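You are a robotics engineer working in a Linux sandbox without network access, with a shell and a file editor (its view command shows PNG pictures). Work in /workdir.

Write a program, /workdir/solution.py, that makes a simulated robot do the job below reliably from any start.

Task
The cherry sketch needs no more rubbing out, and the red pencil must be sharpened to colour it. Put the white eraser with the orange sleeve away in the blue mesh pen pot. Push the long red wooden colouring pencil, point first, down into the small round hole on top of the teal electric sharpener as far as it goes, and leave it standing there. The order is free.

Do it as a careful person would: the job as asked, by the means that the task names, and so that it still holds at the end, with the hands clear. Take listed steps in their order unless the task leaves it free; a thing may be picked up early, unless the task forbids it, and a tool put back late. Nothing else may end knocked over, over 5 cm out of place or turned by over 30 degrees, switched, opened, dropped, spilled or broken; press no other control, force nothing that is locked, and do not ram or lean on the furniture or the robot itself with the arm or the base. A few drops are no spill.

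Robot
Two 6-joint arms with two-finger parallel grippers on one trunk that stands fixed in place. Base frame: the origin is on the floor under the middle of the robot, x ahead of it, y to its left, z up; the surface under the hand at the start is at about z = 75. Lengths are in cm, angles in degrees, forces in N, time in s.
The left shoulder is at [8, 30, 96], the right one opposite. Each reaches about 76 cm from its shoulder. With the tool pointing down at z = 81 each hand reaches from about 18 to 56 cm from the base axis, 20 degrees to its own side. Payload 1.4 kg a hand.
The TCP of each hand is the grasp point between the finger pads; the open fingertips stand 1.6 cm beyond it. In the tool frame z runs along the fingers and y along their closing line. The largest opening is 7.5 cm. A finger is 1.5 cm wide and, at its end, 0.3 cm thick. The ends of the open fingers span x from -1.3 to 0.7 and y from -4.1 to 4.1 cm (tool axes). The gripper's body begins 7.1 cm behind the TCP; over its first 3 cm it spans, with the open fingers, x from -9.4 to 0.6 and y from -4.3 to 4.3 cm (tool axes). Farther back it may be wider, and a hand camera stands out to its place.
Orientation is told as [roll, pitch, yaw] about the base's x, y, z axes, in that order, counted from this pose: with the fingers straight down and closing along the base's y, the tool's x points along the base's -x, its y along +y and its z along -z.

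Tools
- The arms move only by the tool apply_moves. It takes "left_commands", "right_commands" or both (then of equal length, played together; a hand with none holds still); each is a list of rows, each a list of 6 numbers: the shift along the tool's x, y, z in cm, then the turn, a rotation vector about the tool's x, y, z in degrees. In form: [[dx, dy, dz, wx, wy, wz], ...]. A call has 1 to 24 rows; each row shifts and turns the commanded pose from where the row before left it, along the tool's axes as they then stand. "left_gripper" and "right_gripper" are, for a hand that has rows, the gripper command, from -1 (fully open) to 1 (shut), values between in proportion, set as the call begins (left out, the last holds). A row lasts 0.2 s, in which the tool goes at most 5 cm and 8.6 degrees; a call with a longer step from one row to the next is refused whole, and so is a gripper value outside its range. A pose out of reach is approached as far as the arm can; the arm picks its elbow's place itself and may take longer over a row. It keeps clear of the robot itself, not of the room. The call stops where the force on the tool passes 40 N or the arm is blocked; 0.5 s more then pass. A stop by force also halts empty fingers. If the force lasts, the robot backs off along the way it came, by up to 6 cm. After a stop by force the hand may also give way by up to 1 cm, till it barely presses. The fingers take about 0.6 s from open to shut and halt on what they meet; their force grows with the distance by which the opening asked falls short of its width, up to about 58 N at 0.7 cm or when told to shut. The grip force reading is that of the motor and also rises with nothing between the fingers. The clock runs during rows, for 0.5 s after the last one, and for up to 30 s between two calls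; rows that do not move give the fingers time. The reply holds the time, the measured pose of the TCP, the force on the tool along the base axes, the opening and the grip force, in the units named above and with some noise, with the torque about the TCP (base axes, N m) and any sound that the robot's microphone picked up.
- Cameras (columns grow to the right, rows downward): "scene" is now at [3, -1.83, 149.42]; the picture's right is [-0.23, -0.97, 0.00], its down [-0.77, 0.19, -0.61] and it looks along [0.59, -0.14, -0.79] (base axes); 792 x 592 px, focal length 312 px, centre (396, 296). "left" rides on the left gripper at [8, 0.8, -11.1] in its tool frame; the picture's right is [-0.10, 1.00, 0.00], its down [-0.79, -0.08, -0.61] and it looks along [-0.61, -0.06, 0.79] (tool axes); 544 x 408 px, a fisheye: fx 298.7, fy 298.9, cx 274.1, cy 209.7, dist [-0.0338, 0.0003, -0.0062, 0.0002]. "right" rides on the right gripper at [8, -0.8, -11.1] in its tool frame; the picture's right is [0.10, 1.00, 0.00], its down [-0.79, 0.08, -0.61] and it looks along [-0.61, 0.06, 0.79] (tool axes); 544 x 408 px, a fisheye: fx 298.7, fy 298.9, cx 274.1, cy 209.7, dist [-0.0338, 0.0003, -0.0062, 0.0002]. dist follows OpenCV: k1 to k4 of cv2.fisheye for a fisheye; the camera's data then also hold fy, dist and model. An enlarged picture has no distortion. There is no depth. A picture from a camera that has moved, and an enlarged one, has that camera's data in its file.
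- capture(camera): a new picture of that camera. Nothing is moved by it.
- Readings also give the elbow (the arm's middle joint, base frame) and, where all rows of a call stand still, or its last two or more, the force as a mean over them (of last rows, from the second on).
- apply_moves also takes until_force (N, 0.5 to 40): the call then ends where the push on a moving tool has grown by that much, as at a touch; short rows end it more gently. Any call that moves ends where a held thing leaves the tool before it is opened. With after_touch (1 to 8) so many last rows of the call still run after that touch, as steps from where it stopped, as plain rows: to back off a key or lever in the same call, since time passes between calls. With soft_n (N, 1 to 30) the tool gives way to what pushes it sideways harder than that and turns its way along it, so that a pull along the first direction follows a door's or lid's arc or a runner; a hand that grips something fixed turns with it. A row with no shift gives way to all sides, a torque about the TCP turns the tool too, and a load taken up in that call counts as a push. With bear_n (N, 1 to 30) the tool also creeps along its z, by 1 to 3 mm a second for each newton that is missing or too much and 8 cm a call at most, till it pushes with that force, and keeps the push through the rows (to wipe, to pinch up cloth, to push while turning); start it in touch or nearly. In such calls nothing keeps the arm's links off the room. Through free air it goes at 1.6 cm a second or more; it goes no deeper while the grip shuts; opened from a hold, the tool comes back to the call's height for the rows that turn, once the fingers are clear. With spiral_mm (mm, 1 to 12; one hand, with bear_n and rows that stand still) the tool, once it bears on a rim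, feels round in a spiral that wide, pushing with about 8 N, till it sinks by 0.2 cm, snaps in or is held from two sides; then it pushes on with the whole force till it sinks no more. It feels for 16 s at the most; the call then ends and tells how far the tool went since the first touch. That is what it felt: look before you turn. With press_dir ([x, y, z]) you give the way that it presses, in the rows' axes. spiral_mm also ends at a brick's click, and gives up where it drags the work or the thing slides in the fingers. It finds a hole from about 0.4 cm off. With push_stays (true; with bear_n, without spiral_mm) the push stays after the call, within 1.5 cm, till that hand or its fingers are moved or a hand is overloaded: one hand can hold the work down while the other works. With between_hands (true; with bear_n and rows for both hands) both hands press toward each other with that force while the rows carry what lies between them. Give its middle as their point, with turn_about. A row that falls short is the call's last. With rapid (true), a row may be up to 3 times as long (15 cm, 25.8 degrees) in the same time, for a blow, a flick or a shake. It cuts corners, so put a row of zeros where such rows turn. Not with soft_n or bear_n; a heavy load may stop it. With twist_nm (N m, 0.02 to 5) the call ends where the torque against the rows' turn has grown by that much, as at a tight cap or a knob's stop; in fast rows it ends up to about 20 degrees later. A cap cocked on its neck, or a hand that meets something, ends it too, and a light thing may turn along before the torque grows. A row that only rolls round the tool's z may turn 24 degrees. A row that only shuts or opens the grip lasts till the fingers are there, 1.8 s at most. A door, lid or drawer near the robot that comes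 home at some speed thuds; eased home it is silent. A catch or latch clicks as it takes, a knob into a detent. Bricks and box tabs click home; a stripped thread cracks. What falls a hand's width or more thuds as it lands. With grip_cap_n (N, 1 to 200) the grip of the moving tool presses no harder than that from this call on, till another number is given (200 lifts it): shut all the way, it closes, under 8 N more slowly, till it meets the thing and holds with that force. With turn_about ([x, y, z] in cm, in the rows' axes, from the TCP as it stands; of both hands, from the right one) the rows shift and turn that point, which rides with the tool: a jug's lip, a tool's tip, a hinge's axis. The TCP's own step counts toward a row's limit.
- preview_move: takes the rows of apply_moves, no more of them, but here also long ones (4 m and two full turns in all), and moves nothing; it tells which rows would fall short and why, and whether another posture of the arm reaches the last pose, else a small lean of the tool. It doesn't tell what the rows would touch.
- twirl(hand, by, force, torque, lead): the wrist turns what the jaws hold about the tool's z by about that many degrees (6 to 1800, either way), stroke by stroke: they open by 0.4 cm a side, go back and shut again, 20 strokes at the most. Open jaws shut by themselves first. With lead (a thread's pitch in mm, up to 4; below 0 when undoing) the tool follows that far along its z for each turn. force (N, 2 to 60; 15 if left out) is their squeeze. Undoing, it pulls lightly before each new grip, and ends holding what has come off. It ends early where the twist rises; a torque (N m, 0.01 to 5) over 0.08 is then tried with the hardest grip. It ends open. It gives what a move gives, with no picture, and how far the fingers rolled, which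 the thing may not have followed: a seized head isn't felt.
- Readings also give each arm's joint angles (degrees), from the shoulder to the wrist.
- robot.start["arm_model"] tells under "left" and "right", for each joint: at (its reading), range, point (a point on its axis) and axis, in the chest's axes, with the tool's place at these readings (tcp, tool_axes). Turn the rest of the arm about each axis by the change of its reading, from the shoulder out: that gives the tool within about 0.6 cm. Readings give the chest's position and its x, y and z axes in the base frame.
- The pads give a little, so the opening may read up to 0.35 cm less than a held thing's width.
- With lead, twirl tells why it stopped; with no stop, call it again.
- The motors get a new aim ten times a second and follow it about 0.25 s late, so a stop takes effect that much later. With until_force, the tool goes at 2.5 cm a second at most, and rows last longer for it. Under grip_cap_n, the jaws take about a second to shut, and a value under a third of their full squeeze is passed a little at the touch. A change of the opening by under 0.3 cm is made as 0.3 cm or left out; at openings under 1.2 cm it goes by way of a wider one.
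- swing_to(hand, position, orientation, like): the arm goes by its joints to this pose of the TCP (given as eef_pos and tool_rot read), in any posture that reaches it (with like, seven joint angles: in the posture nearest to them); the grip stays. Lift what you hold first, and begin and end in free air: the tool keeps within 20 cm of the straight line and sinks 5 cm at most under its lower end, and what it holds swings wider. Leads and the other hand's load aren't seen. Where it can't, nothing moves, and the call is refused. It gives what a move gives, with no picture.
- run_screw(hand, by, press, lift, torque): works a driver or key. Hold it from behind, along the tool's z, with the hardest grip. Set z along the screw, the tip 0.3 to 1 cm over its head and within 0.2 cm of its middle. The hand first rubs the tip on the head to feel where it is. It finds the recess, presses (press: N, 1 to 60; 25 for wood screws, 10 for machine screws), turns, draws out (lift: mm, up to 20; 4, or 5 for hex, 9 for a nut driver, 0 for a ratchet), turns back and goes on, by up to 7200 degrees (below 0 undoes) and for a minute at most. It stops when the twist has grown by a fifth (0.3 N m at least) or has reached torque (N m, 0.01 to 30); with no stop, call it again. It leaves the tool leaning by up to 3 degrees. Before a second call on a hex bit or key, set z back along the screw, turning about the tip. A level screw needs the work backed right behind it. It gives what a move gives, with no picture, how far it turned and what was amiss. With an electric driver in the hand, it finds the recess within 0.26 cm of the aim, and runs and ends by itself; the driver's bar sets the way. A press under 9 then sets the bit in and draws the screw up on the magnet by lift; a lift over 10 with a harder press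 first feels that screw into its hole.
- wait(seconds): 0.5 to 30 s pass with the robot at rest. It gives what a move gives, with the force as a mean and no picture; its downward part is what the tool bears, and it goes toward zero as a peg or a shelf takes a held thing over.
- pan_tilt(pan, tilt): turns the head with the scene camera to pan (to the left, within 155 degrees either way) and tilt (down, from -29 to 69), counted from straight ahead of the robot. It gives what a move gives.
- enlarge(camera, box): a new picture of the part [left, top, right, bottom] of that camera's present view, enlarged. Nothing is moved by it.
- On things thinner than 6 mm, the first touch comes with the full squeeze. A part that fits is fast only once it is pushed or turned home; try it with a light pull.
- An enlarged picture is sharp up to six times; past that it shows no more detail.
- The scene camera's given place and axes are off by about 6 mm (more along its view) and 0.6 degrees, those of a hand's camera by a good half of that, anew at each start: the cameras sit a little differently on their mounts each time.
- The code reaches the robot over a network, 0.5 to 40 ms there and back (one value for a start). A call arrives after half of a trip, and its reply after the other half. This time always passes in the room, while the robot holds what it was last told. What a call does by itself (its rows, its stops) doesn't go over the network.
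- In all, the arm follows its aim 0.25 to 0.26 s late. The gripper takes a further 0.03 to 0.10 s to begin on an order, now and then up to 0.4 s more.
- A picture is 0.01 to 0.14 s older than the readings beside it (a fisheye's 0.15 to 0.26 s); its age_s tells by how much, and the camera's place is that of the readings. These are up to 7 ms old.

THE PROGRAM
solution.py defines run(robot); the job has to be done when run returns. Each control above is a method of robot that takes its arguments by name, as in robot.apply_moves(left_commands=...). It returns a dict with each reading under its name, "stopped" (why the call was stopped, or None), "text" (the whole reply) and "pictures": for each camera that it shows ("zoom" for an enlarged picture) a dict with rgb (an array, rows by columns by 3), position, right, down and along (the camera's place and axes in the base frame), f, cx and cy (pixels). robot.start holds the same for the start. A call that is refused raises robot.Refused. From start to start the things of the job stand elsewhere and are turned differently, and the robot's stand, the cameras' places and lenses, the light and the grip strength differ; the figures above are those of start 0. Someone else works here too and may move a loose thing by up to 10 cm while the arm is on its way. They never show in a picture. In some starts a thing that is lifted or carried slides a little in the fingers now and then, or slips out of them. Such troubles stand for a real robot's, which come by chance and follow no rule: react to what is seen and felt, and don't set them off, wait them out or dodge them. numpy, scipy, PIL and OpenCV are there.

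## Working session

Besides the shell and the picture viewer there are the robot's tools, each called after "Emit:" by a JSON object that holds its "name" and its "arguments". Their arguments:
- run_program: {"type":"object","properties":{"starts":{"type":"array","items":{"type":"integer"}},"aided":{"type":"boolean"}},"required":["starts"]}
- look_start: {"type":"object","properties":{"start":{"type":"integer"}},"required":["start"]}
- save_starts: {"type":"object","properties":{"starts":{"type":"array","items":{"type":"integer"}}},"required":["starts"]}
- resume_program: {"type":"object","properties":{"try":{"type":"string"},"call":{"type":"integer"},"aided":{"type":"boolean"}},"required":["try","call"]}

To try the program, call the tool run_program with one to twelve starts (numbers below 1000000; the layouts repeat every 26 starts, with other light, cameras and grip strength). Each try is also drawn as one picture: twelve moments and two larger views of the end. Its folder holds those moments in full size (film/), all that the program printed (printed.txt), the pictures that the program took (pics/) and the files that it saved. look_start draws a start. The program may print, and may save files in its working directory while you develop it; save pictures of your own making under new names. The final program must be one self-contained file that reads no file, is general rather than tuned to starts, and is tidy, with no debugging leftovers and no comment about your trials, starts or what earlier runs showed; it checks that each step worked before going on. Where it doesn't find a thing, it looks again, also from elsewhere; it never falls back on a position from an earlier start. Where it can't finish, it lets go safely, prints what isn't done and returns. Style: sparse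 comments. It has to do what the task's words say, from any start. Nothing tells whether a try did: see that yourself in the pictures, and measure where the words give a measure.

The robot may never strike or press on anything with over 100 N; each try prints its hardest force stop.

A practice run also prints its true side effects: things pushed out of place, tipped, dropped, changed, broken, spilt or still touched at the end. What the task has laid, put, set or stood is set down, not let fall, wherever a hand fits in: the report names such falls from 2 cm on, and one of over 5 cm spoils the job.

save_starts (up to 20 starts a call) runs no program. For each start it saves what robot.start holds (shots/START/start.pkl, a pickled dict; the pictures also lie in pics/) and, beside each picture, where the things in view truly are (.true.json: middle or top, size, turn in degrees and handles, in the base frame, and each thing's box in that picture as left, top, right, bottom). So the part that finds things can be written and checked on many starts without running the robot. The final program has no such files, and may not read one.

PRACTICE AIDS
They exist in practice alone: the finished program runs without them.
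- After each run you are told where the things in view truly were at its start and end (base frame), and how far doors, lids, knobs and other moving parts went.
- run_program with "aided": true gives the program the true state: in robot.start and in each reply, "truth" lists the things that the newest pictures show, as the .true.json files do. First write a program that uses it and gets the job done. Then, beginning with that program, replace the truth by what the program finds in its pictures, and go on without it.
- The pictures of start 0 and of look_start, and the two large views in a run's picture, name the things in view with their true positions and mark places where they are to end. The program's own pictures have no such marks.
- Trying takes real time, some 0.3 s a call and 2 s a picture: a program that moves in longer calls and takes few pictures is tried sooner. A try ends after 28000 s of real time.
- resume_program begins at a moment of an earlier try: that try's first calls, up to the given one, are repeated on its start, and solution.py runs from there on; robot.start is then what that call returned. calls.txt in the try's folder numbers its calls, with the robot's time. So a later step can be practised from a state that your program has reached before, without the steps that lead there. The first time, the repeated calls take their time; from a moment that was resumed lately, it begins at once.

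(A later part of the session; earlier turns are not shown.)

```bash
cd /workdir && cat src/b_see.py
```

```text
# ---------------------------------------------------------------- seeing

Shaft = namedtuple("Shaft", "ends width seen wood")
PAINTED_LENGTH = PENCIL_LENGTH - PENCIL_CONE


def camera_axes(picture):
    return np.array([picture["right"], picture["down"], picture["along"]])


def reposed(picture, position, spin):
    """The picture with its camera turned and put elsewhere."""
    return dict(picture, position=position, **{k: spin @ picture[k] for k in ("right", "down", "along")})


def project(picture, points):
    d = (points - picture["position"]) @ camera_axes(picture).T
    if picture.get("model") == "fisheye":
        off = np.maximum(np.hypot(d[..., 0], d[..., 1]), 1e-9)
        t = np.arctan2(off, d[..., 2])
        scale = t * np.polyval([*picture["dist"][::-1], 1], t * t) / off
    else:
        scale = 1 / np.maximum(d[..., 2], 1e-3)
    focal = np.array([picture["f"], picture.get("fy", picture["f"])])
    return d[..., :2] * scale[..., None] * focal + [picture["cx"] - 0.5, picture["cy"] - 0.5]


def sample(picture, image, points):
    """The values of an image of this picture where the points appear; zero outside it."""
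    uv = np.clip(project(picture, points), -9, 9999).astype(np.float32)
    flat = uv if uv.ndim == 3 else uv[None]
    values = cv2.remap(image, flat[..., 0], flat[..., 1], cv2.INTER_LINEAR)
    return values if uv.ndim == 3 else values[0]


def disc(diameter):
    size = 2 * int(diameter / 2) + 1
    return cv2.getStructuringElement(cv2.MORPH_ELLIPSE, (size, size))


def opened(mask, diameter):
    return cv2.morphologyEx(mask.astype(np.uint8), cv2.MORPH_OPEN, disc(diameter)) > 0


def closed(mask, diameter):
    return cv2.morphologyEx(mask.astype(np.uint8), cv2.MORPH_CLOSE, disc(diameter)) > 0


def pixels_per_cm(picture, point):
    return picture["f"] / norm(point - picture["position"])


def ring(centre, radius, count=72):
    return centre + radius * heading(np.arange(count) * 360.0 / count)


class Colours:
    """Masks of the colours that matter in an RGB image."""

    def __init__(self, rgb):
        smooth = cv2.GaussianBlur(rgb.astype(np.float32) / 255, (0, 0), 0.8)
        hue, sat, val = cv2.split(cv2.cvtColor(smooth, cv2.COLOR_RGB2HSV))
        hue[hue > 300] -= 360

        def tint(low, high, least_sat, least_val):
            return (hue > low) & (hue < high) & (sat > least_sat) & (val > least_val)

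        self.red = tint(-14, 16, 0.42, 0.13)
        self.orange = tint(12, 36, 0.55, 0.16)
        self.wood = tint(12, 44, 0.2, 0.25) & (sat < 0.68)
        self.yellow = tint(38, 66, 0.68, 0.2)
        self.teal = tint(140, 207, 0.26, 0.1)
        self.blue = tint(208, 250, 0.36, 0.12)
        self.white = (sat < 0.3) & (val > 0.42)
        self.dark = (val < 0.3) & (sat < 0.55)


class Plan(Colours):
    """A picture redrawn to scale on a plane; columns run along e1 and rows along e2."""

    def __init__(self, picture, centre, half, cell, e1=X, e2=Y):
        self.picture, self.centre, self.cell, self.e1, self.e2 = picture, centre, cell, e1, e2
        self.u, self.v = (np.arange(-int(h / cell), int(h / cell) + 1) * cell for h in half)
        self.points = self.place(*np.meshgrid(self.u, self.v))
        super().__init__(sample(picture, picture["rgb"], self.points))

    def place(self, u, v):
        return self.centre + np.multiply.outer(u, self.e1) + np.multiply.outer(v, self.e2)

    def pattern(self, rule, reach):
        """A filter kernel that holds rule(distance from its middle), scaled to sum to one."""
        steps = np.arange(-int(reach / self.cell), int(reach / self.cell) + 1) * self.cell
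        kernel = rule(np.hypot(*np.meshgrid(steps, steps))).astype(np.float32)
        return kernel / kernel.sum()

    def share(self, mask, inner, outer):
        """For each cell, the share of the mask between two distances from it."""
        kernel = self.pattern(lambda r: (r >= inner) & (r <= outer), outer)
        return cv2.filter2D(mask.astype(np.float32), -1, kernel, borderType=cv2.BORDER_CONSTANT)

    def peaks(self, score, least, apart, most=4):
        score, found = score.copy(), []
        while len(found) < most and score.max() > least:
            found.append(self.points[np.unravel_index(score.argmax(), score.shape)])
            score[norm(self.points - found[-1]) < apart] = -1
        return found


def climb(score, start, steps, rounds=5):
    """Pattern search for the highest score, halving the steps each round."""
    best, steps = np.array(start, float), np.array(steps, float)
    top = score(best)
    for _ in range(rounds):
        for _ in range(12):
            tries = [best + sign * step for step in np.diag(steps) for sign in (1, -1)]
            scores = [score(t) for t in tries]
            if max(scores) <= top:
                break
            best, top = tries[int(np.argmax(scores))], max(scores)
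        steps /= 2
    return best, top


def trace_shaft(picture, centre, along, across):
    """Follows a thin red band from near centre and returns its ends, or None."""
    for _ in range(3):
        strip = Plan(picture, centre, (19, 1.4), 0.05, along, across)
        red = closed(strip.red, 5)
        core = red[np.abs(strip.v) < 0.26].mean(0) > 0.5
        columns = np.nonzero(core)[0]
        if len(columns) < 30:
            return None
        runs = np.split(columns, np.nonzero(np.diff(columns) > 1)[0] + 1)
        runs = [run for run in runs if len(run) > 9]
        chains = [np.concatenate(runs[i:j + 1]) for i in range(len(runs)) for j in range(i, len(runs))
                  if (runs[j][-1] - runs[i][0]) * strip.cell < PAINTED_LENGTH + 2.5 or i == j]
        if not chains:
            return None
        labels = np.cumsum(np.diff(red, axis=0, prepend=False), axis=0) * red
        band = (labels == labels[np.abs(strip.v) < 0.26].max(0)) & red
        widths = band.sum(0) * strip.cell
        thin = (widths > 0.4) & (widths < 1.1)
        columns = max(chains, key=lambda c: thin[c].sum() - 0.15 * (c[-1] - c[0]))
        good = columns[thin[columns]]
        if len(good) < 30:
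            return None
        middles = (band[:, good] * strip.v[:, None]).sum(0) / band[:, good].sum(0)
        line = least_squares(lambda k: k[0] + k[1] * strip.u[good] - middles, [0.0, 0.0],
                             loss="cauchy", f_scale=0.04).x
        ends = strip.place(strip.u[columns[[0, -1]]], line[0] + line[1] * strip.u[columns[[0, -1]]])
        normal = np.cross(along, across)
        centre, along = ends.mean(0), unit(ends[1] - ends[0])
        across = np.cross(normal, along)
    wood = []
    for end, outward in ((ends[0], -along), (ends[1], along)):
        beyond = Plan(picture, end + 0.65 * outward, (0.4, 0.15), 0.05, outward, across)
        wood.append(beyond.wood.mean() - 0.5 * (beyond.yellow | beyond.white).mean())
    order = np.argsort(wood)[::-1]
    straight = np.abs(line[0] + line[1] * strip.u[good] - middles) < 0.12
    return Shaft(ends[order], np.median(widths[good]), straight.sum() * strip.cell, np.array(wood)[order])


def find_shafts(plan, directions=np.arange(180.0)):
    """Thin red bands in a plan, the longest first. The end that shows more bare wood comes first."""
    red = closed(plan.red, 0.25 / plan.cell)
    rows, columns = np.nonzero(red & ~opened(red, 1.15 / plan.cell))
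    uv = np.stack([plan.u[columns], plan.v[rows]], -1)[::max(1, len(rows) // 6000)]
    normals = heading(directions + 90)[:, :2]
    profile = np.r_[[-0.5] * 5, [0.0] * 2, [1.0] * 7, [0.0] * 2, [-0.5] * 5]
    shafts = []
    for _ in range(5):
        if len(uv) < 20:
            break
        offsets = uv @ normals.T
        bins = np.round((offsets - offsets.min()) / 0.1).astype(int) + 10
        votes = np.array([np.convolve(np.bincount(b, minlength=bins.max() + 11), profile, "same") for b in bins.T])
        k, peak = np.unravel_index(votes.argmax(), votes.shape)
        near = np.abs(bins[:, k] - peak)
        if not (near <= 3).any():
            break
        middle = np.median(uv[near <= 3] @ [normals[k, 1], -normals[k, 0]])
        across = normals[k, 0] * plan.e1 + normals[k, 1] * plan.e2
        along = normals[k, 1] * plan.e1 - normals[k, 0] * plan.e2
        centre = plan.centre + across * (offsets.min() + (peak - 10) * 0.1) + along * middle
        shaft = trace_shaft(plan.picture, centre, along, across)
        if shaft:
            shafts.append(shaft)
        uv = uv[near > 6]
    return sorted(shafts, key=lambda s: -s.seen)


def pencil_of(shaft):
    forward = unit(shaft.ends[0] - shaft.ends[1])
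    return Bar(shaft.ends[0] + (PENCIL_CONE - PENCIL_LENGTH / 2) * forward, forward, PENCIL_SIZE)


def box_corners(centre, along, size):
    signs = np.array(grid(*[(-0.5, 0.5)] * 3)).T
    return centre + (signs * size) @ np.array([along, np.cross(UP, along), UP])


def outline(picture, corners, origin, shape):
    """The share of each pixel of a crop that a convex solid covers."""
    uv = project(picture, corners) - origin
    hull = cv2.convexHull(np.round((uv - 0.7 * unit(uv - uv.mean(0) + 1e-6)) * 16).astype(np.int32))
    return cv2.fillConvexPoly(np.zeros(shape, np.uint8), hull, 255, cv2.LINE_AA, 4) / np.float32(255)


def eraser_spots(plan):
    """Places in a plan where an orange patch of about the sleeve's size lies."""
    orange = opened(closed(plan.orange, 0.6 / plan.cell), 0.8 / plan.cell)
    count, labels, stats, _ = cv2.connectedComponentsWithStats(orange.astype(np.uint8))
    areas = stats[:, cv2.CC_STAT_AREA] * plan.cell ** 2
    kept = sorted((k for k in range(1, count) if 2 < areas[k] < 60), key=lambda k: abs(np.log(areas[k] / 10)))
    return [plan.points[labels == k].mean(0) for k in kept]


def fit_eraser(picture, spot, sizes, height_doubt):
    """Fits the eraser's shape to the orange patch at spot. Returns it with the quality of the match."""
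    density = pixels_per_cm(picture, spot)
    shrink = min(1.0, 22 / density)
    rgb = cv2.resize(picture["rgb"], None, fx=shrink, fy=shrink, interpolation=cv2.INTER_AREA)
    picture = dict(picture, **{k: picture[k] * shrink for k in ("f", "fy", "cx", "cy") if k in picture})
    density *= shrink
    reach = int(5.5 * density)
    middle = project(picture, spot).round()
    origin = middle - reach
    shape = (2 * reach + 1,) * 2
    colours = Colours(cv2.warpAffine(rgb, np.float32([[1, 0, -origin[0]], [0, 1, -origin[1]]]), shape))
    orange = opened(closed(colours.orange, 0.7 * density), 0.4 * density).astype(np.float32)
    known = 1 - cv2.dilate(colours.dark.astype(np.uint8), disc(3)).astype(np.float32)
    sight = unit(spot - picture["position"])
    moves = axes(UP, sight).T

    def parts(k, size):
        sleeve, along = spot + UP * (size[2] - ERASER_SIZE[2]) / 2 + k[:3] @ moves, heading(k[3])
        bare = sleeve + along * size[0] / 2
        cover = outline(picture, box_corners(sleeve, along, (SLEEVE_LENGTH, *size[1:])), origin, shape)
        end = outline(picture, box_corners(bare, along, (size[0] - SLEEVE_LENGTH, *size[1:])), origin, shape)
        if (picture["position"] - sleeve) @ along > SLEEVE_LENGTH / 2:
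            return sleeve, cover * (1 - end), end
        return sleeve, cover, end * (1 - cover)

    def match(k, size):
        sleeve, cover, end = parts(k, size)
        both = (cover * orange * known).sum()
        overlap = both / max(((cover + orange) * known).sum() - both, 1)
        white = (end * colours.white).sum() / max((end * known).sum(), 20)
        return overlap + 0.1 * white - 0.02 * ((sleeve[2] - DESK - size[2] / 2) / height_doubt) ** 2

    starts = [(np.array([0, 0, 0, yaw]), size) for size in sizes for yaw in np.arange(0, 360, 20.0)]
    fits = [(*climb(lambda k: match(k, size), k, (0.4, 0.4, 0.4, 8), 1), size) for k, size in starts]
    fits = [(*climb(lambda k: match(k, size), k, (0.2, 0.2, 0.4, 4), 4), size)
            for k, _, size in sorted(fits, key=lambda f: -f[1])[:3]]
    k, quality, size = max(fits, key=lambda f: f[1])
    along = heading(k[3])
    return Bar(parts(k, size)[0] + along * (size[0] - SLEEVE_LENGTH) / 2, along, size), quality


def orange_in_pot(picture, pot):
    """The area of orange that shows on the floor of the pot."""
    floor = Plan(picture, pot * FLAT + UP * (DESK + 1.5), (5.5, 5.5), 0.04)
    orange = opened(closed(floor.orange, 0.4 / floor.cell), 0.3 / floor.cell)
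    if not orange.any() or norm(np.median(floor.points[orange], 0) - floor.centre) > POT_RADIUS - 0.4:
        return 0.0
    return orange.sum() * floor.cell ** 2


def find_pot(picture, centre, half, height_doubt=0.2):
    """The middle of the pot's rim near centre, or None."""
    level = centre * FLAT + UP * (DESK + POT_HEIGHT - 0.3)
    density = pixels_per_cm(picture, level)
    colours = Colours(picture["rgb"])
    solid = opened(colours.blue, 0.22 * density).astype(np.float32)
    solid = cv2.GaussianBlur(solid, (0, 0), max(0.14 * density, 0.6))
    plan = Plan(picture, level, half, 0.12)
    blue = sample(picture, solid, plan.points)
    rim = POT_RADIUS - 0.15
    rough = plan.share(blue, rim - 0.25, rim + 0.25) - 0.5 * plan.share(blue, rim + 0.8, rim + 1.2) \
        - 0.5 * plan.share(blue, rim - 1.4, rim - 0.9)
    best, best_score = None, 0.55
    for spot in plan.peaks(rough, 0.12, 1.5):
        moves = axes(UP, spot - picture["position"]).T

        def score(k):
            c = spot + k @ moves
            return sample(picture, solid, ring(c, rim, 120)).mean() - 0.02 * ((c[2] - level[2]) / height_doubt) ** 2

        k, on_rim = climb(score, np.zeros(3), (0.2, 0.2, 0.4))
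        found = spot + k @ moves
        floor = np.vstack([ring(found - UP * (POT_HEIGHT - 0.7), r, 24) for r in (2.5, 3.5)])
        filled = sample(picture, colours.blue.astype(np.float32), floor).mean()
        around = sample(picture, solid, ring(found, rim + 1.0)).mean()
        if on_rim > 0.3 and on_rim + 0.5 * filled - 0.5 * around > best_score:
            best, best_score = found + 0.3 * UP, on_rim + 0.5 * filled - 0.5 * around
    return best


def find_mouth(picture, centre, half):
    """The middle of the funnel, a round island in the teal, on the level of the sharpener's top; or None."""
    plan = Plan(picture, centre * FLAT + UP * (DESK + SHARPENER_HEIGHT), half, 0.1)
    score = plan.share(plan.teal, 1.2, 1.6) - plan.share(plan.teal, 0, 0.8) - plan.share(plan.yellow, 0, 0.8)
    for spot in plan.peaks(score, 0.45, 2.0):
        for _ in range(2):
            edge = funnel_edge(picture, spot)
            if len(edge) < 30:
                break
            fit = least_squares(lambda k: norm(edge[:, :2] - k[:2]) - k[2], [*spot[:2], FUNNEL_RADIUS],
                                loss="cauchy", f_scale=0.05)
            spot = np.r_[fit.x[:2], spot[2]]
        else:
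            if abs(fit.x[2] / FUNNEL_RADIUS - 1) < 0.25 and (np.abs(fit.fun) < 0.15).sum() > 36:
                return spot
    return None


def funnel_edge(picture, spot):
    """Points at which the teal begins, going outward from spot."""
    radii = np.arange(0.4, 1.7, 0.02)
    spokes = heading(np.arange(0, 360, 5.0))
    rgb = sample(picture, picture["rgb"], spot + radii[:, None, None] * spokes)
    colours = Colours(rgb)
    teal = cv2.blur(colours.teal.astype(np.float32), (1, 7))
    first = (teal > 0.5).argmax(0)
    found = (teal > 0.95).any(0) & (first > 0) & ~colours.red[radii > 0.85].any(0)
    return (spot + radii[first, None] * spokes)[found]


def centred_on_funnel(picture, spot, mouth, tilt_doubt):
    """The picture with its camera placed so that the funnel seen at spot lies level at mouth."""
    rays = funnel_edge(picture, spot) - picture["position"]

    def camera(k):
        spin = Rotation.from_rotvec([k[3], k[4], 0], degrees=True).as_matrix()
        return mouth + k[:3] + spin @ (picture["position"] - spot) * k[5], spin

    def misses(k):
        eye, spin = camera(k)
        turned = rays @ spin.T
        hits = eye + turned * (mouth[2] - eye[2]) / turned[:, 2:]
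        return np.r_[norm(hits - mouth) - FUNNEL_RADIUS, k[2], 0.04 * k[3:5] / tilt_doubt, 4 * (k[5] - 1) / tilt_doubt ** 2]

    return reposed(picture, *camera(least_squares(misses, [0, 0, 0, 0, 0, 1.0], loss="soft_l1", f_scale=0.04).x))


def upright_shaft(picture, mouth):
    """The red shaft that rises over the mouth, its lower end first; or None."""
    across = unit(np.cross(UP, mouth - picture["position"]))
    plan = Plan(picture, mouth + 7.5 * UP, (7.5, 8), 0.06, UP, across)
    for shaft in find_shafts(plan, np.arange(-40.0, 41)):
        order = np.argsort(shaft.ends[:, 2])
        if shaft.seen > 3 and 0.5 < shaft.width < 1.0 and norm(shaft.ends[order[0]] - mouth) < 12:
            return shaft._replace(ends=shaft.ends[order], wood=shaft.wood[order])
    return None


def fit_sharpener(picture, mouth):
    """The way the sharpener faces, from its teal outline."""
    shape = picture["rgb"].shape[:2]
    teal = closed(Colours(picture["rgb"]).teal, pixels_per_cm(picture, mouth)).astype(np.float32)
    turret = outline(picture, np.vstack([ring(mouth - UP * 0.5, 2.6), ring(mouth - UP * 3, 3.0)]), 0, shape)

    def overlap(facing):
        body = box_corners(mouth * FLAT - 1.8 * facing + UP * (DESK + 4.4), facing, (11, 8.4, 8.2))
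        return (np.maximum(outline(picture, body, 0, shape), turret) * (teal - 0.5)).sum()

    return Sharpener(mouth, max(heading(np.arange(0, 360, 5.0)), key=overlap))
```

```bash
cd /workdir && cat src/c_rig.py src/d_plan.py
```

```text
# ---------------------------------------------------------------- moving

class Room:
    """What is known to stand and lie on the desk."""

    def __init__(self):
        self.pot = None
        self.sharpener = None
        self.pencil_stands = False
        self.clutter = np.empty((0, 3))
        self.eye = None
        self.front = None

    @property
    def middle(self):
        """A place on the desk that both arms reach, away from its edge."""
        return np.array([np.clip(self.front + 11, 46, 52), -2.0, DESK])

    def shift(self, by):
        self.clutter = self.clutter + by
        if self.pot is not None:
            self.pot = self.pot + by
        if self.sharpener:
            self.sharpener = self.sharpener._replace(mouth=self.sharpener.mouth + by)

    def gaps(self, centres, radii, without=None):
        """The distance of each ball from the nearest standing thing."""
        gap = np.full(centres.shape[:-1], 50.0)
        if self.pot is not None and without != "pot":
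            gap = np.minimum(gap, drum_distance(centres, self.pot, POT_RADIUS, POT_HEIGHT))
        if self.sharpener:
            mouth, facing = self.sharpener
            along, across = (centres - mouth) @ facing, np.abs((centres - mouth) @ np.cross(UP, facing))
            body = outside(np.abs(along + 1.8) - 5.5, across - 4.2, centres[..., 2] - DESK - 8.6)
            tray = outside(np.abs(along - 4) - 1.5, across - 2, centres[..., 2] - DESK - 4.6)
            gap = np.minimum.reduce([gap, body, tray, drum_distance(centres, mouth, 3.0, SHARPENER_HEIGHT)])
            if self.pencil_stands:
                top = SHARPENER_HEIGHT - BORE_DEPTH + PENCIL_LENGTH
                gap = np.minimum(gap, drum_distance(centres, mouth, 1.5, top))
        return gap - radii

    def clutter_gaps(self, centres, radii, apart_from=None):
        """The distance of each ball from the low things on the desk."""
        cells = self.clutter
        if apart_from:
            ends = point_of(apart_from), 2 * apart_from.centre - point_of(apart_from)
            cells = cells[segment_distance(cells, *ends) > max(apart_from.size[1:]) / 2 + 1.0]
        return cKDTree(cells).query(centres, distance_upper_bound=8)[0] - radii - 0.5


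class Arm:
    """One arm: its readings, the pose last commanded, and moves that keep clear of the room."""

    def __init__(self, robot, readings, room, name):
        self.robot, self.readings, self.room, self.name = robot, readings, room, name
        self.aim = self.pose
        self.opening = FULL_OPENING
        self.held = None
        self.partner = None

    @property
    def pose(self):
        rot = Rotation.from_euler("xyz", self.readings[self.name + "_tool_rot"], degrees=True)
        return np.array(self.readings[self.name + "_eef_pos"]), rot.as_matrix() @ np.diag([-1.0, 1, -1])

    @property
    def height(self):
        return self.pose[0][2]

    @property
    def lag(self):
        return self.height - self.aim[0][2]

    @property
    def width(self):
        return self.readings[self.name + "_gripper_width"]

    def balls(self, q=None):
        q = joints(self.name, *self.pose)[0] if q is None else q
        return arm_balls(self.name, q, self.opening, self.held)

    def play(self, poses, **options):
        """Sends the arm through the poses."""
        for first in range(0, len(poses), 24):
            chunk = poses[first:first + 24]
            rows = [[*(r0.T @ (p - p0)), *Rotation.from_matrix(r0.T @ r).as_rotvec(degrees=True)]
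                    for (p0, r0), (p, r) in zip([self.aim, *chunk], chunk)]
            reply = self.robot.apply_moves(**{self.name + "_commands": np.round(rows, 4).tolist()}, **options)
            self.readings.update(reply)
            self.aim = self.pose if reply["stopped"] else chunk[-1]
            trace(self, reply, options)  #DBG
            if reply["stopped"]:
                raise Trouble("the %s arm was stopped: %s" % (self.name, reply["stopped"]))
            if self.held and self.width < 0.3:
                raise Trouble("the %s hand has lost what it held" % self.name)

    def slide(self, p, r=None, step=1.5):
        """Moves the commanded pose along a straight line and lets the arm come to rest."""
        p0, r0 = self.aim
        spin = Rotation.from_matrix(r0.T @ (r0 if r is None else r)).as_rotvec()
        count = int(max(norm(p - p0) / step, np.degrees(norm(spin)) / 4)) + 1
        shares = [*(np.arange(1, count + 1) / count), 1.0]
        self.play([(p0 + (p - p0) * t, r0 @ Rotation.from_rotvec(spin * t).as_matrix()) for t in shares])

    def shift(self, by, step=1.5):
        self.slide(self.aim[0] + by, step=step)

    def settle(self, p, r=None, within=0.2, tries=4):
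        """Brings the measured pose to p, against the sag and friction of the joints."""
        for _ in range(tries):
            miss = p - self.pose[0]
            if norm(miss * [1, 1, 0.4]) < within and r is None:
                return
            aim = self.aim[0] + miss
            self.slide(p + (aim - p) * min(1.0, 3.0 / max(norm(aim - p), 1e-6)), r)
            r = None

    def lower(self, expected, doubt=0.8, press=0.0):
        """Goes down until the hand is held up, presses, and eases off. True if that was at the expected height."""
        free_lag = self.lag
        while self.height > expected - 2.0:
            before = self.height
            step = np.clip(before - expected - 0.6, 0.7, 1.6)
            self.shift(-UP * step, 0.6)
            if before - self.height > 0.7 * step:
                free_lag = self.lag
            elif before - self.height < 0.25 and self.height < expected + doubt or self.lag > free_lag + 2.5:
                break
        arrived = self.height < expected + doubt
        if press and arrived:
            self.shift(-UP * max(0.0, free_lag + press - self.lag), 0.5)
        self.shift(UP * (self.lag - free_lag + 0.3))
        log('   lower: off', round(self.height - expected, 2))  #DBG
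        return arrived

    def grip(self, opening):
        self.held = None
        self.play([self.aim] * 4, **{self.name + "_gripper": float(1 - 2 * opening / FULL_OPENING)})
        self.opening = max(opening, self.width)

    def clearance(self, q):
        """For each row of joint angles, the least distance to desk, standing things and other arm."""
        centres, radii = self.balls(q)
        gap = np.minimum(self.room.gaps(centres, radii), centres[..., 2] - radii - DESK).min(-1)
        other = self.partner.balls()
        return np.minimum(gap, [ball_gap((c, radii), other) for c in centres])

    def route(self, start, goal):
        """A clear chain of joint angles from start to goal."""
        def filled(stops):
            counts = [int(np.abs(b - a).max() / 3) + 2 for a, b in zip(stops, stops[1:])]
            return np.vstack([np.linspace(a, b, n) for a, b, n in zip(stops, stops[1:], counts)])

        def raised(q, height):
            p, r, _ = chain(self.name, q)
            higher, spare = joints(self.name, p + UP * height, r)
            return higher if spare > 0 else q - [0, 1.2 * height, 0, 0, 0, 0]

        heights = sorted(((a, b) for a in (0, 4, 8, 13, 20) for b in (0, 4, 8, 13, 20)), key=sum)
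        options = [[start, raised(start, a), raised(goal, b), goal] for a, b in heights]
        rng = np.random.default_rng(0)
        for _ in range(120):
            middle = np.clip(raised((start + goal) / 2, 10) + rng.normal(0, 18, 6), JOINT_LOW, JOINT_HIGH)
            options.append([start, raised(start, rng.uniform(0, 10)), middle, raised(goal, rng.uniform(0, 10)), goal])
        ends = self.clearance(np.array([start, goal]))
        best, best_excess = None, -3.0
        for stops in options:
            path = filled(stops)
            tcp = chain(self.name, path)[0]
            needed = np.minimum.reduce([np.full(len(path), 3.5), ends[0] - 0.3 + 0.2 * norm(tcp - tcp[0]),
                                        ends[1] - 0.3 + 0.2 * norm(tcp - tcp[-1])])
            gap = self.clearance(path)
            excess = (gap - needed).min()
            if excess >= 0:
                return path
            if excess > best_excess and gap.min() > min(1.5, ends.min() - 0.3):
                best, best_excess = path, excess
        if best is None:
            raise Trouble("no clear way for the %s arm" % self.name)
        return best

    def travel(self, p, r):
        """Goes to a pose by a clear way, starting and ending gently."""
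        path = self.route(joints(self.name, *self.aim)[0], joints(self.name, p, r)[0])
        tcp, tool, _ = chain(self.name, path)
        spins = Rotation.from_matrix(np.swapaxes(tool[:-1], 1, 2) @ tool[1:]).magnitude()
        pace = 0.75 if self.held else 1.0
        effort = np.r_[0, np.cumsum(np.maximum(norm(np.diff(tcp, axis=0)) / 4, np.degrees(spins) / 7) / pace + 1e-6)]
        count = int(effort[-1]) + 3
        speed = np.minimum(1, (np.minimum(np.arange(count), np.arange(count)[::-1]) + 0.5) / 2)
        marks = effort[-1] * np.cumsum(speed) / speed.sum()
        tcp, tool, _ = chain(self.name, np.stack([np.interp(marks, effort, column) for column in path.T], -1))
        self.play([*zip(tcp, tool), (tcp[-1], tool[-1])])

    def park(self):
        """Takes the arm aside, out of the scene camera's view of the desk."""
        p, r, _ = chain(self.name, np.array([28.0 * SIDE[self.name], 8, 105, 47, 0, 0]))
        if norm(p - self.aim[0]) > 1:
            self.travel(p, r)


# ---------------------------------------------------------------- planning

Goal = namedtuple("Goal", "cost position axes")
Grasp = namedtuple("Grasp", "cost position axes arm opening held")

GIVER_OFFSET, TAKER_OFFSET = 4.3, -2.0
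TAKER_ALONG = np.array([np.cos(np.radians(35)), 0, np.sin(np.radians(35))])
TAKER_HOLD = Bar(-0.5 * Z - TAKER_OFFSET * TAKER_ALONG, TAKER_ALONG, PENCIL_SIZE, Z)
WITHDRAWAL = 8.0


def risk(arm, p, r, opening, held=None, wanted=3.0, without=None):
    """For each pose, a cost that grows near the joints' limits and near things; infinite where it cannot be."""
    q, spare = joints(arm.name, p, r)
    cost = np.full(len(q), np.inf)
    good = spare > 2
    if good.any():
        centres, radii = arm_balls(arm.name, q[good], opening, held)
        over_desk = (centres[..., 2] - radii - DESK)[:, FINGER_BALLS:].min(-1)
        gap = np.minimum(arm.room.gaps(centres, radii, without).min(-1), over_desk)
        strain = np.maximum(0, 14 - spare[good]) / 3 + 0.7 * np.maximum(0, wanted - gap) ** 2
        cost[good] = np.where(gap > 0.5, strain, np.inf)
    return cost


def cheapest(cost):
    order = np.argsort(cost)
    return order[np.isfinite(cost[order])]


def best_goal(cost, p, r):
    k = np.argmin(cost)
    return Goal(cost[k], p[k], r[k]) if np.isfinite(cost[k]) else None


def cost_of(goal, otherwise):
    return min(goal.cost, otherwise) if goal else otherwise


def desk_grasps(arm, bar, opening, offsets, sides=(0, 180), skews=(0,), tilts=(0,), near=None):
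    """Ways to take a lying bar, the best first. Offsets run along the bar from its middle."""
    offset, side, skew, tilt, lean = grid(offsets, sides, skews, tilts, np.arange(-35.0, 56, 5))
    square = leaning(turn(UP, side) @ bar.along, lean)
    r = turn(turn(UP, side + skew) @ bar.along, tilt) @ turn(UP, skew) @ square
    rise = 0.65 * np.abs(np.sin(np.radians(lean))) + opening / 2 * np.abs(np.sin(np.radians(tilt)))
    p = (bar.centre + np.outer(offset, bar.along)) * FLAT + np.outer(DESK + rise, UP) - r @ FINGERTIP
    cost = ((lean - 12) / 22) ** 2 + (skew / 9) ** 2 + (tilt / 7) ** 2 + (offset - offsets[0]) ** 2
    cost = cost + risk(arm, p, r, opening) + 0.3 * risk(arm, p + 6 * UP, r, opening)
    good = np.isfinite(cost)
    centres, radii = tool_balls(arm.name, p[good], r[good], opening)
    cost[good] += 4 * np.maximum(0, 0.7 - arm.room.clutter_gaps(centres, radii, bar).min(-1, initial=9))
    if near:
        cost += np.degrees(Rotation.from_matrix(near.axes.T @ r).magnitude()) / 4
    return [Grasp(cost[k], p[k], r[k], arm, opening, in_hand(bar, p[k], square[k])) for k in cheapest(cost)[:12]]


def plan_eraser_grasp(arms, eraser, near=None):
    """A grasp from which the eraser can go into the pot, or else one that can bring it nearer."""
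    across, lengthwise = [], []
    for arm in arms:
        for spare, cost in ((3.4, 0), (2.2, 1.5)):
            found = desk_grasps(arm, eraser, eraser.size[1] + spare, (0, -1, 1), (0, 180),
                                (-18, -9, 0, 9, 18), (-14, 0, 14), near)
            across += [g._replace(cost=g.cost + cost) for g in found[:3]]
        found = desk_grasps(arm, eraser, FULL_OPENING, (0,), (90, 270), (-8, 0, 8), near=near)
        lengthwise += [g._replace(cost=g.cost + 10) for g in found[:1]]
    across = [g._replace(cost=g.cost + cost_of(plan_release(g.arm, g.held), 8)) for g in across]
    return min(across + lengthwise, key=lambda g: g.cost, default=None)


def plan_pencil_grasp(arms, pencil, near=None):
    """A grasp that serves for inserting, or else for handing over, or else for bringing the pencil nearer."""
    options = []
    for arm in arms:
        for opening, cost in ((3.6, 0), (2.4, 1.5)):
            for grasp in desk_grasps(arm, pencil, opening, (-1.5, -3, 0), near=near):
                options.append(grasp._replace(cost=grasp.cost + cost + cost_of(plan_insertion(arm, grasp.held), 15)))
            for grasp in desk_grasps(arm, pencil, opening, (GIVER_OFFSET, 5.2, 3.4), near=near)[:1]:
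                later = 2 + cost_of(plan_insertion(arm.partner, TAKER_HOLD), 13)
                options.append(grasp._replace(cost=grasp.cost + cost + later))
            for grasp in desk_grasps(arm, pencil, opening, (0, -2, 2, -4, -6), skews=(-10, 0, 10), near=near)[:1]:
                options.append(grasp._replace(cost=grasp.cost + cost + 15))
    return min(options, key=lambda g: g.cost, default=None)


def plan_rest(arm):
    """A pose that lays the held thing on a free patch in the middle of the desk."""
    x, y, azimuth = grid(np.arange(-6.0, 9, 2), np.arange(-20.0, 21, 2.5), np.arange(0, 360, 15.0))
    centre = arm.room.middle + np.stack([x, y, np.full(len(x), arm.held.size[2] / 2)], -1)
    p, r = pose_for(arm.held, centre, heading(azimuth), -UP)
    p = p + np.outer(np.maximum(0, DESK + 0.3 - (p + r @ FINGERTIP)[:, 2]), UP)
    cost = (x ** 2 + y ** 2) / 50 + risk(arm, p, r, arm.width + 2, wanted=5) + risk(arm, p + 6 * UP, r, arm.width)
    if arm.held.size == PENCIL_SIZE:
        cost += ((azimuth - 180) / 40) ** 2
    good = np.isfinite(cost)
    centres, radii = tool_balls(arm.name, p[good], r[good], arm.width + 2, arm.held)
    standing = arm.room.gaps(centres, radii).min(-1, initial=9)
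    lying = arm.room.clutter_gaps(centres, radii).min(-1, initial=9)
    cost[good] += 2 * np.maximum(0, 4 - standing) ** 2 + 2 * np.maximum(0, 1.5 - lying)
    return best_goal(cost, p, r)


def plan_release(arm, held):
    """The pose that has the eraser deepest in the pot while the opened fingers keep off its wall; or None."""
    opening = held.size[0 if abs(held.along[1]) > 0.7 else 1] + 0.8
    lean, shift, depth = grid(np.arange(-10.0, 51, 5), np.arange(-2.5, 2.6, 0.2), np.arange(1.0, 5.1, 0.33))
    r = leaning(X, lean)
    p = np.outer(shift, X) - np.outer(depth, UP) - r @ FINGERTIP
    centres, radii = tool_balls(arm.name, p, r, opening, held)
    beside = np.abs(norm(centres * FLAT) - POT_RADIUS + POT_RIM / 2) - POT_RIM / 2
    wall = (outside(beside, centres[..., 2]) - radii).min(-1)
    worth = np.where(wall > 0.5, depth + 4 * np.minimum(wall, 0.9), -np.inf)
    best = [k for k in (np.argmax(np.where(lean == value, worth, -np.inf)) for value in set(lean)) if worth[k] > 0]
    if not best:
        return None
    k, azimuth = grid(best, np.arange(0, 360, 10.0))
    p, r = arm.room.pot + carried(turn(UP, azimuth), p[k]), turn(UP, azimuth) @ r[k]
    cost = risk(arm, p, r, opening, without="pot") + 0.3 * risk(arm, p + 8 * UP, r, opening, without="pot")
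    cost += angle(heading(azimuth), shoulder(arm.name) * FLAT - arm.room.pot * FLAT) / 150 + (7.5 - worth[k])
    return best_goal(cost, p, r)


def withdrawn(p, r):
    return p - WITHDRAWAL * unit(r[..., 2] * FLAT) + UP


def plan_insertion(arm, held):
    """The pose that has the held pencil upright with its point at the mouth, in the scene camera's sight; or None."""
    mouth = arm.room.sharpener.mouth
    p, r = pose_for(held, mouth + UP * PENCIL_LENGTH / 2, -UP, heading(np.arange(0, 360, 10.0)))
    deep = p - BORE_DEPTH * UP
    cost = risk(arm, p + 4 * UP, r, 1.0) + risk(arm, deep - UP, r, 5.0) + risk(arm, withdrawn(deep, r), r, 5.0)
    good = np.isfinite(cost)
    if not good.any():
        return None
    q, spare = joints(arm.name, p[good] + UP, r[good])
    seen = sight_gap(arm.room.eye, [mouth, mouth + 4 * UP, mouth + 7 * UP], *arm_balls(arm.name, q, 1.0))
    cost[good] += np.where(seen > 0.3, 2 * np.maximum(0, 2 - seen), np.inf) + np.maximum(0, 30 - spare) / 15
    return best_goal(cost, p, r)


def plan_handover(giver):
    """The giver's pose for passing the pencil on, and the taker's way of coming at it; or None."""
    taker = giver.partner
    x, y, z, azimuth, dip, roll = grid((-4.0, 0.0, 4.0), (-3.0, 4.0, 11.0), (10.0, 13.0, 16.0, 20.0),
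                                       np.arange(0, 360, 15.0), (0, 15, 30, 45), np.arange(-120, 121, 15.0))
    centre = giver.room.middle + np.stack([x, y, z], -1)
    along = heading(azimuth) * np.cos(np.radians(dip))[:, None] - np.outer(np.sin(np.radians(dip)), UP)
    down = carried(turn(along, roll), axes(-UP, along)[..., 0])
    p, r = pose_for(giver.held, centre, along, down)
    from_edge = centre[:, 0] - np.abs(along[:, 0]) * PENCIL_LENGTH / 2 - giver.room.front
    base = np.where(joints(giver.name, p, r)[1] > 6, z / 5 + np.maximum(0, 10 - from_edge) / 3, np.inf)
    k, twist = grid(cheapest(base), (-100, -80, 80, 100))
    side = carried(turn(along[k], twist), down[k])
    p2, r2 = pose_for(TAKER_HOLD, centre[k], along[k], side)
    kept = joints(taker.name, p2, r2)[1] > 6
    k, side, p2, r2 = k[kept], side[kept], p2[kept], r2[kept]
    cost = base[k] + risk(giver, p[k], r[k], 3.0, giver.held, 5) + risk(taker, p2, r2, 4.5, wanted=5)
    cost += risk(taker, p2 - 6 * r2[..., 2], r2, 4.5, wanted=5) + risk(giver, p[k] - 5 * r[k][..., 2], r[k], 3.0)
    best, best_cost = None, np.inf
    for i in cheapest(cost)[:300]:
        gap = ball_gap(arm_balls(giver.name, joints(giver.name, p[k[i]], r[k[i]])[0], 3.0),
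                       arm_balls(taker.name, joints(taker.name, p2[i], r2[i])[0], 4.5))
        total = cost[i] + 2 * max(0, 3.5 - gap)
        if gap > 1.8 and total < best_cost:
            best, best_cost = (p[k[i]], r[k[i]], side[i]), total
    return best


def plan_watch(arm, others):
    """A pose from which the hand's camera sees the mouth from another side than the scene camera; or None."""
    mouth, eye = arm.room.sharpener.mouth, arm.room.eye
    azimuth, rise, distance, swing = grid(np.arange(0, 360, 8.0), (24, 32, 40, 48), (27, 32, 38), (-22, -8, 0, 8, 22))
    camera = mouth + distance[:, None] * (heading(azimuth) * np.cos(np.radians(rise))[:, None]
                                          + np.outer(np.sin(np.radians(rise)), UP))
    r = leaning(heading(azimuth + swing), 75.0 - rise)
    p = camera - r @ camera_place(arm.name)
    alike = np.abs(heading(azimuth) @ unit((eye - mouth) * FLAT))
    cost = np.where(alike < 0.8, 8 * alike ** 2, np.inf) + ((rise - 32) / 10) ** 2 + (swing / 15) ** 2 + distance / 10
    cost += risk(arm, p, r, FULL_OPENING, wanted=5)
    low = [mouth, mouth + 4 * UP, mouth + 7 * UP]
    whole = low + [mouth + (PENCIL_LENGTH - BORE_DEPTH) * UP]
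    for k in cheapest(cost):
        centres, radii = own = arm_balls(arm.name, joints(arm.name, p[k], r[k])[0], FULL_OPENING)
        if (min(ball_gap(own, other) for other in others) > 4.5 and segment_distance(centres, *whole[::3]).min() > 8
                and sight_gap(eye, whole, *own) > 1.5 and sight_gap(camera[k], low, *others[0]) > 1.2
                and sight_gap(camera[k], whole, centres[:FINGER_BALLS], radii[:FINGER_BALLS]) > 1.0):
            return p[k], r[k]
    return None
```

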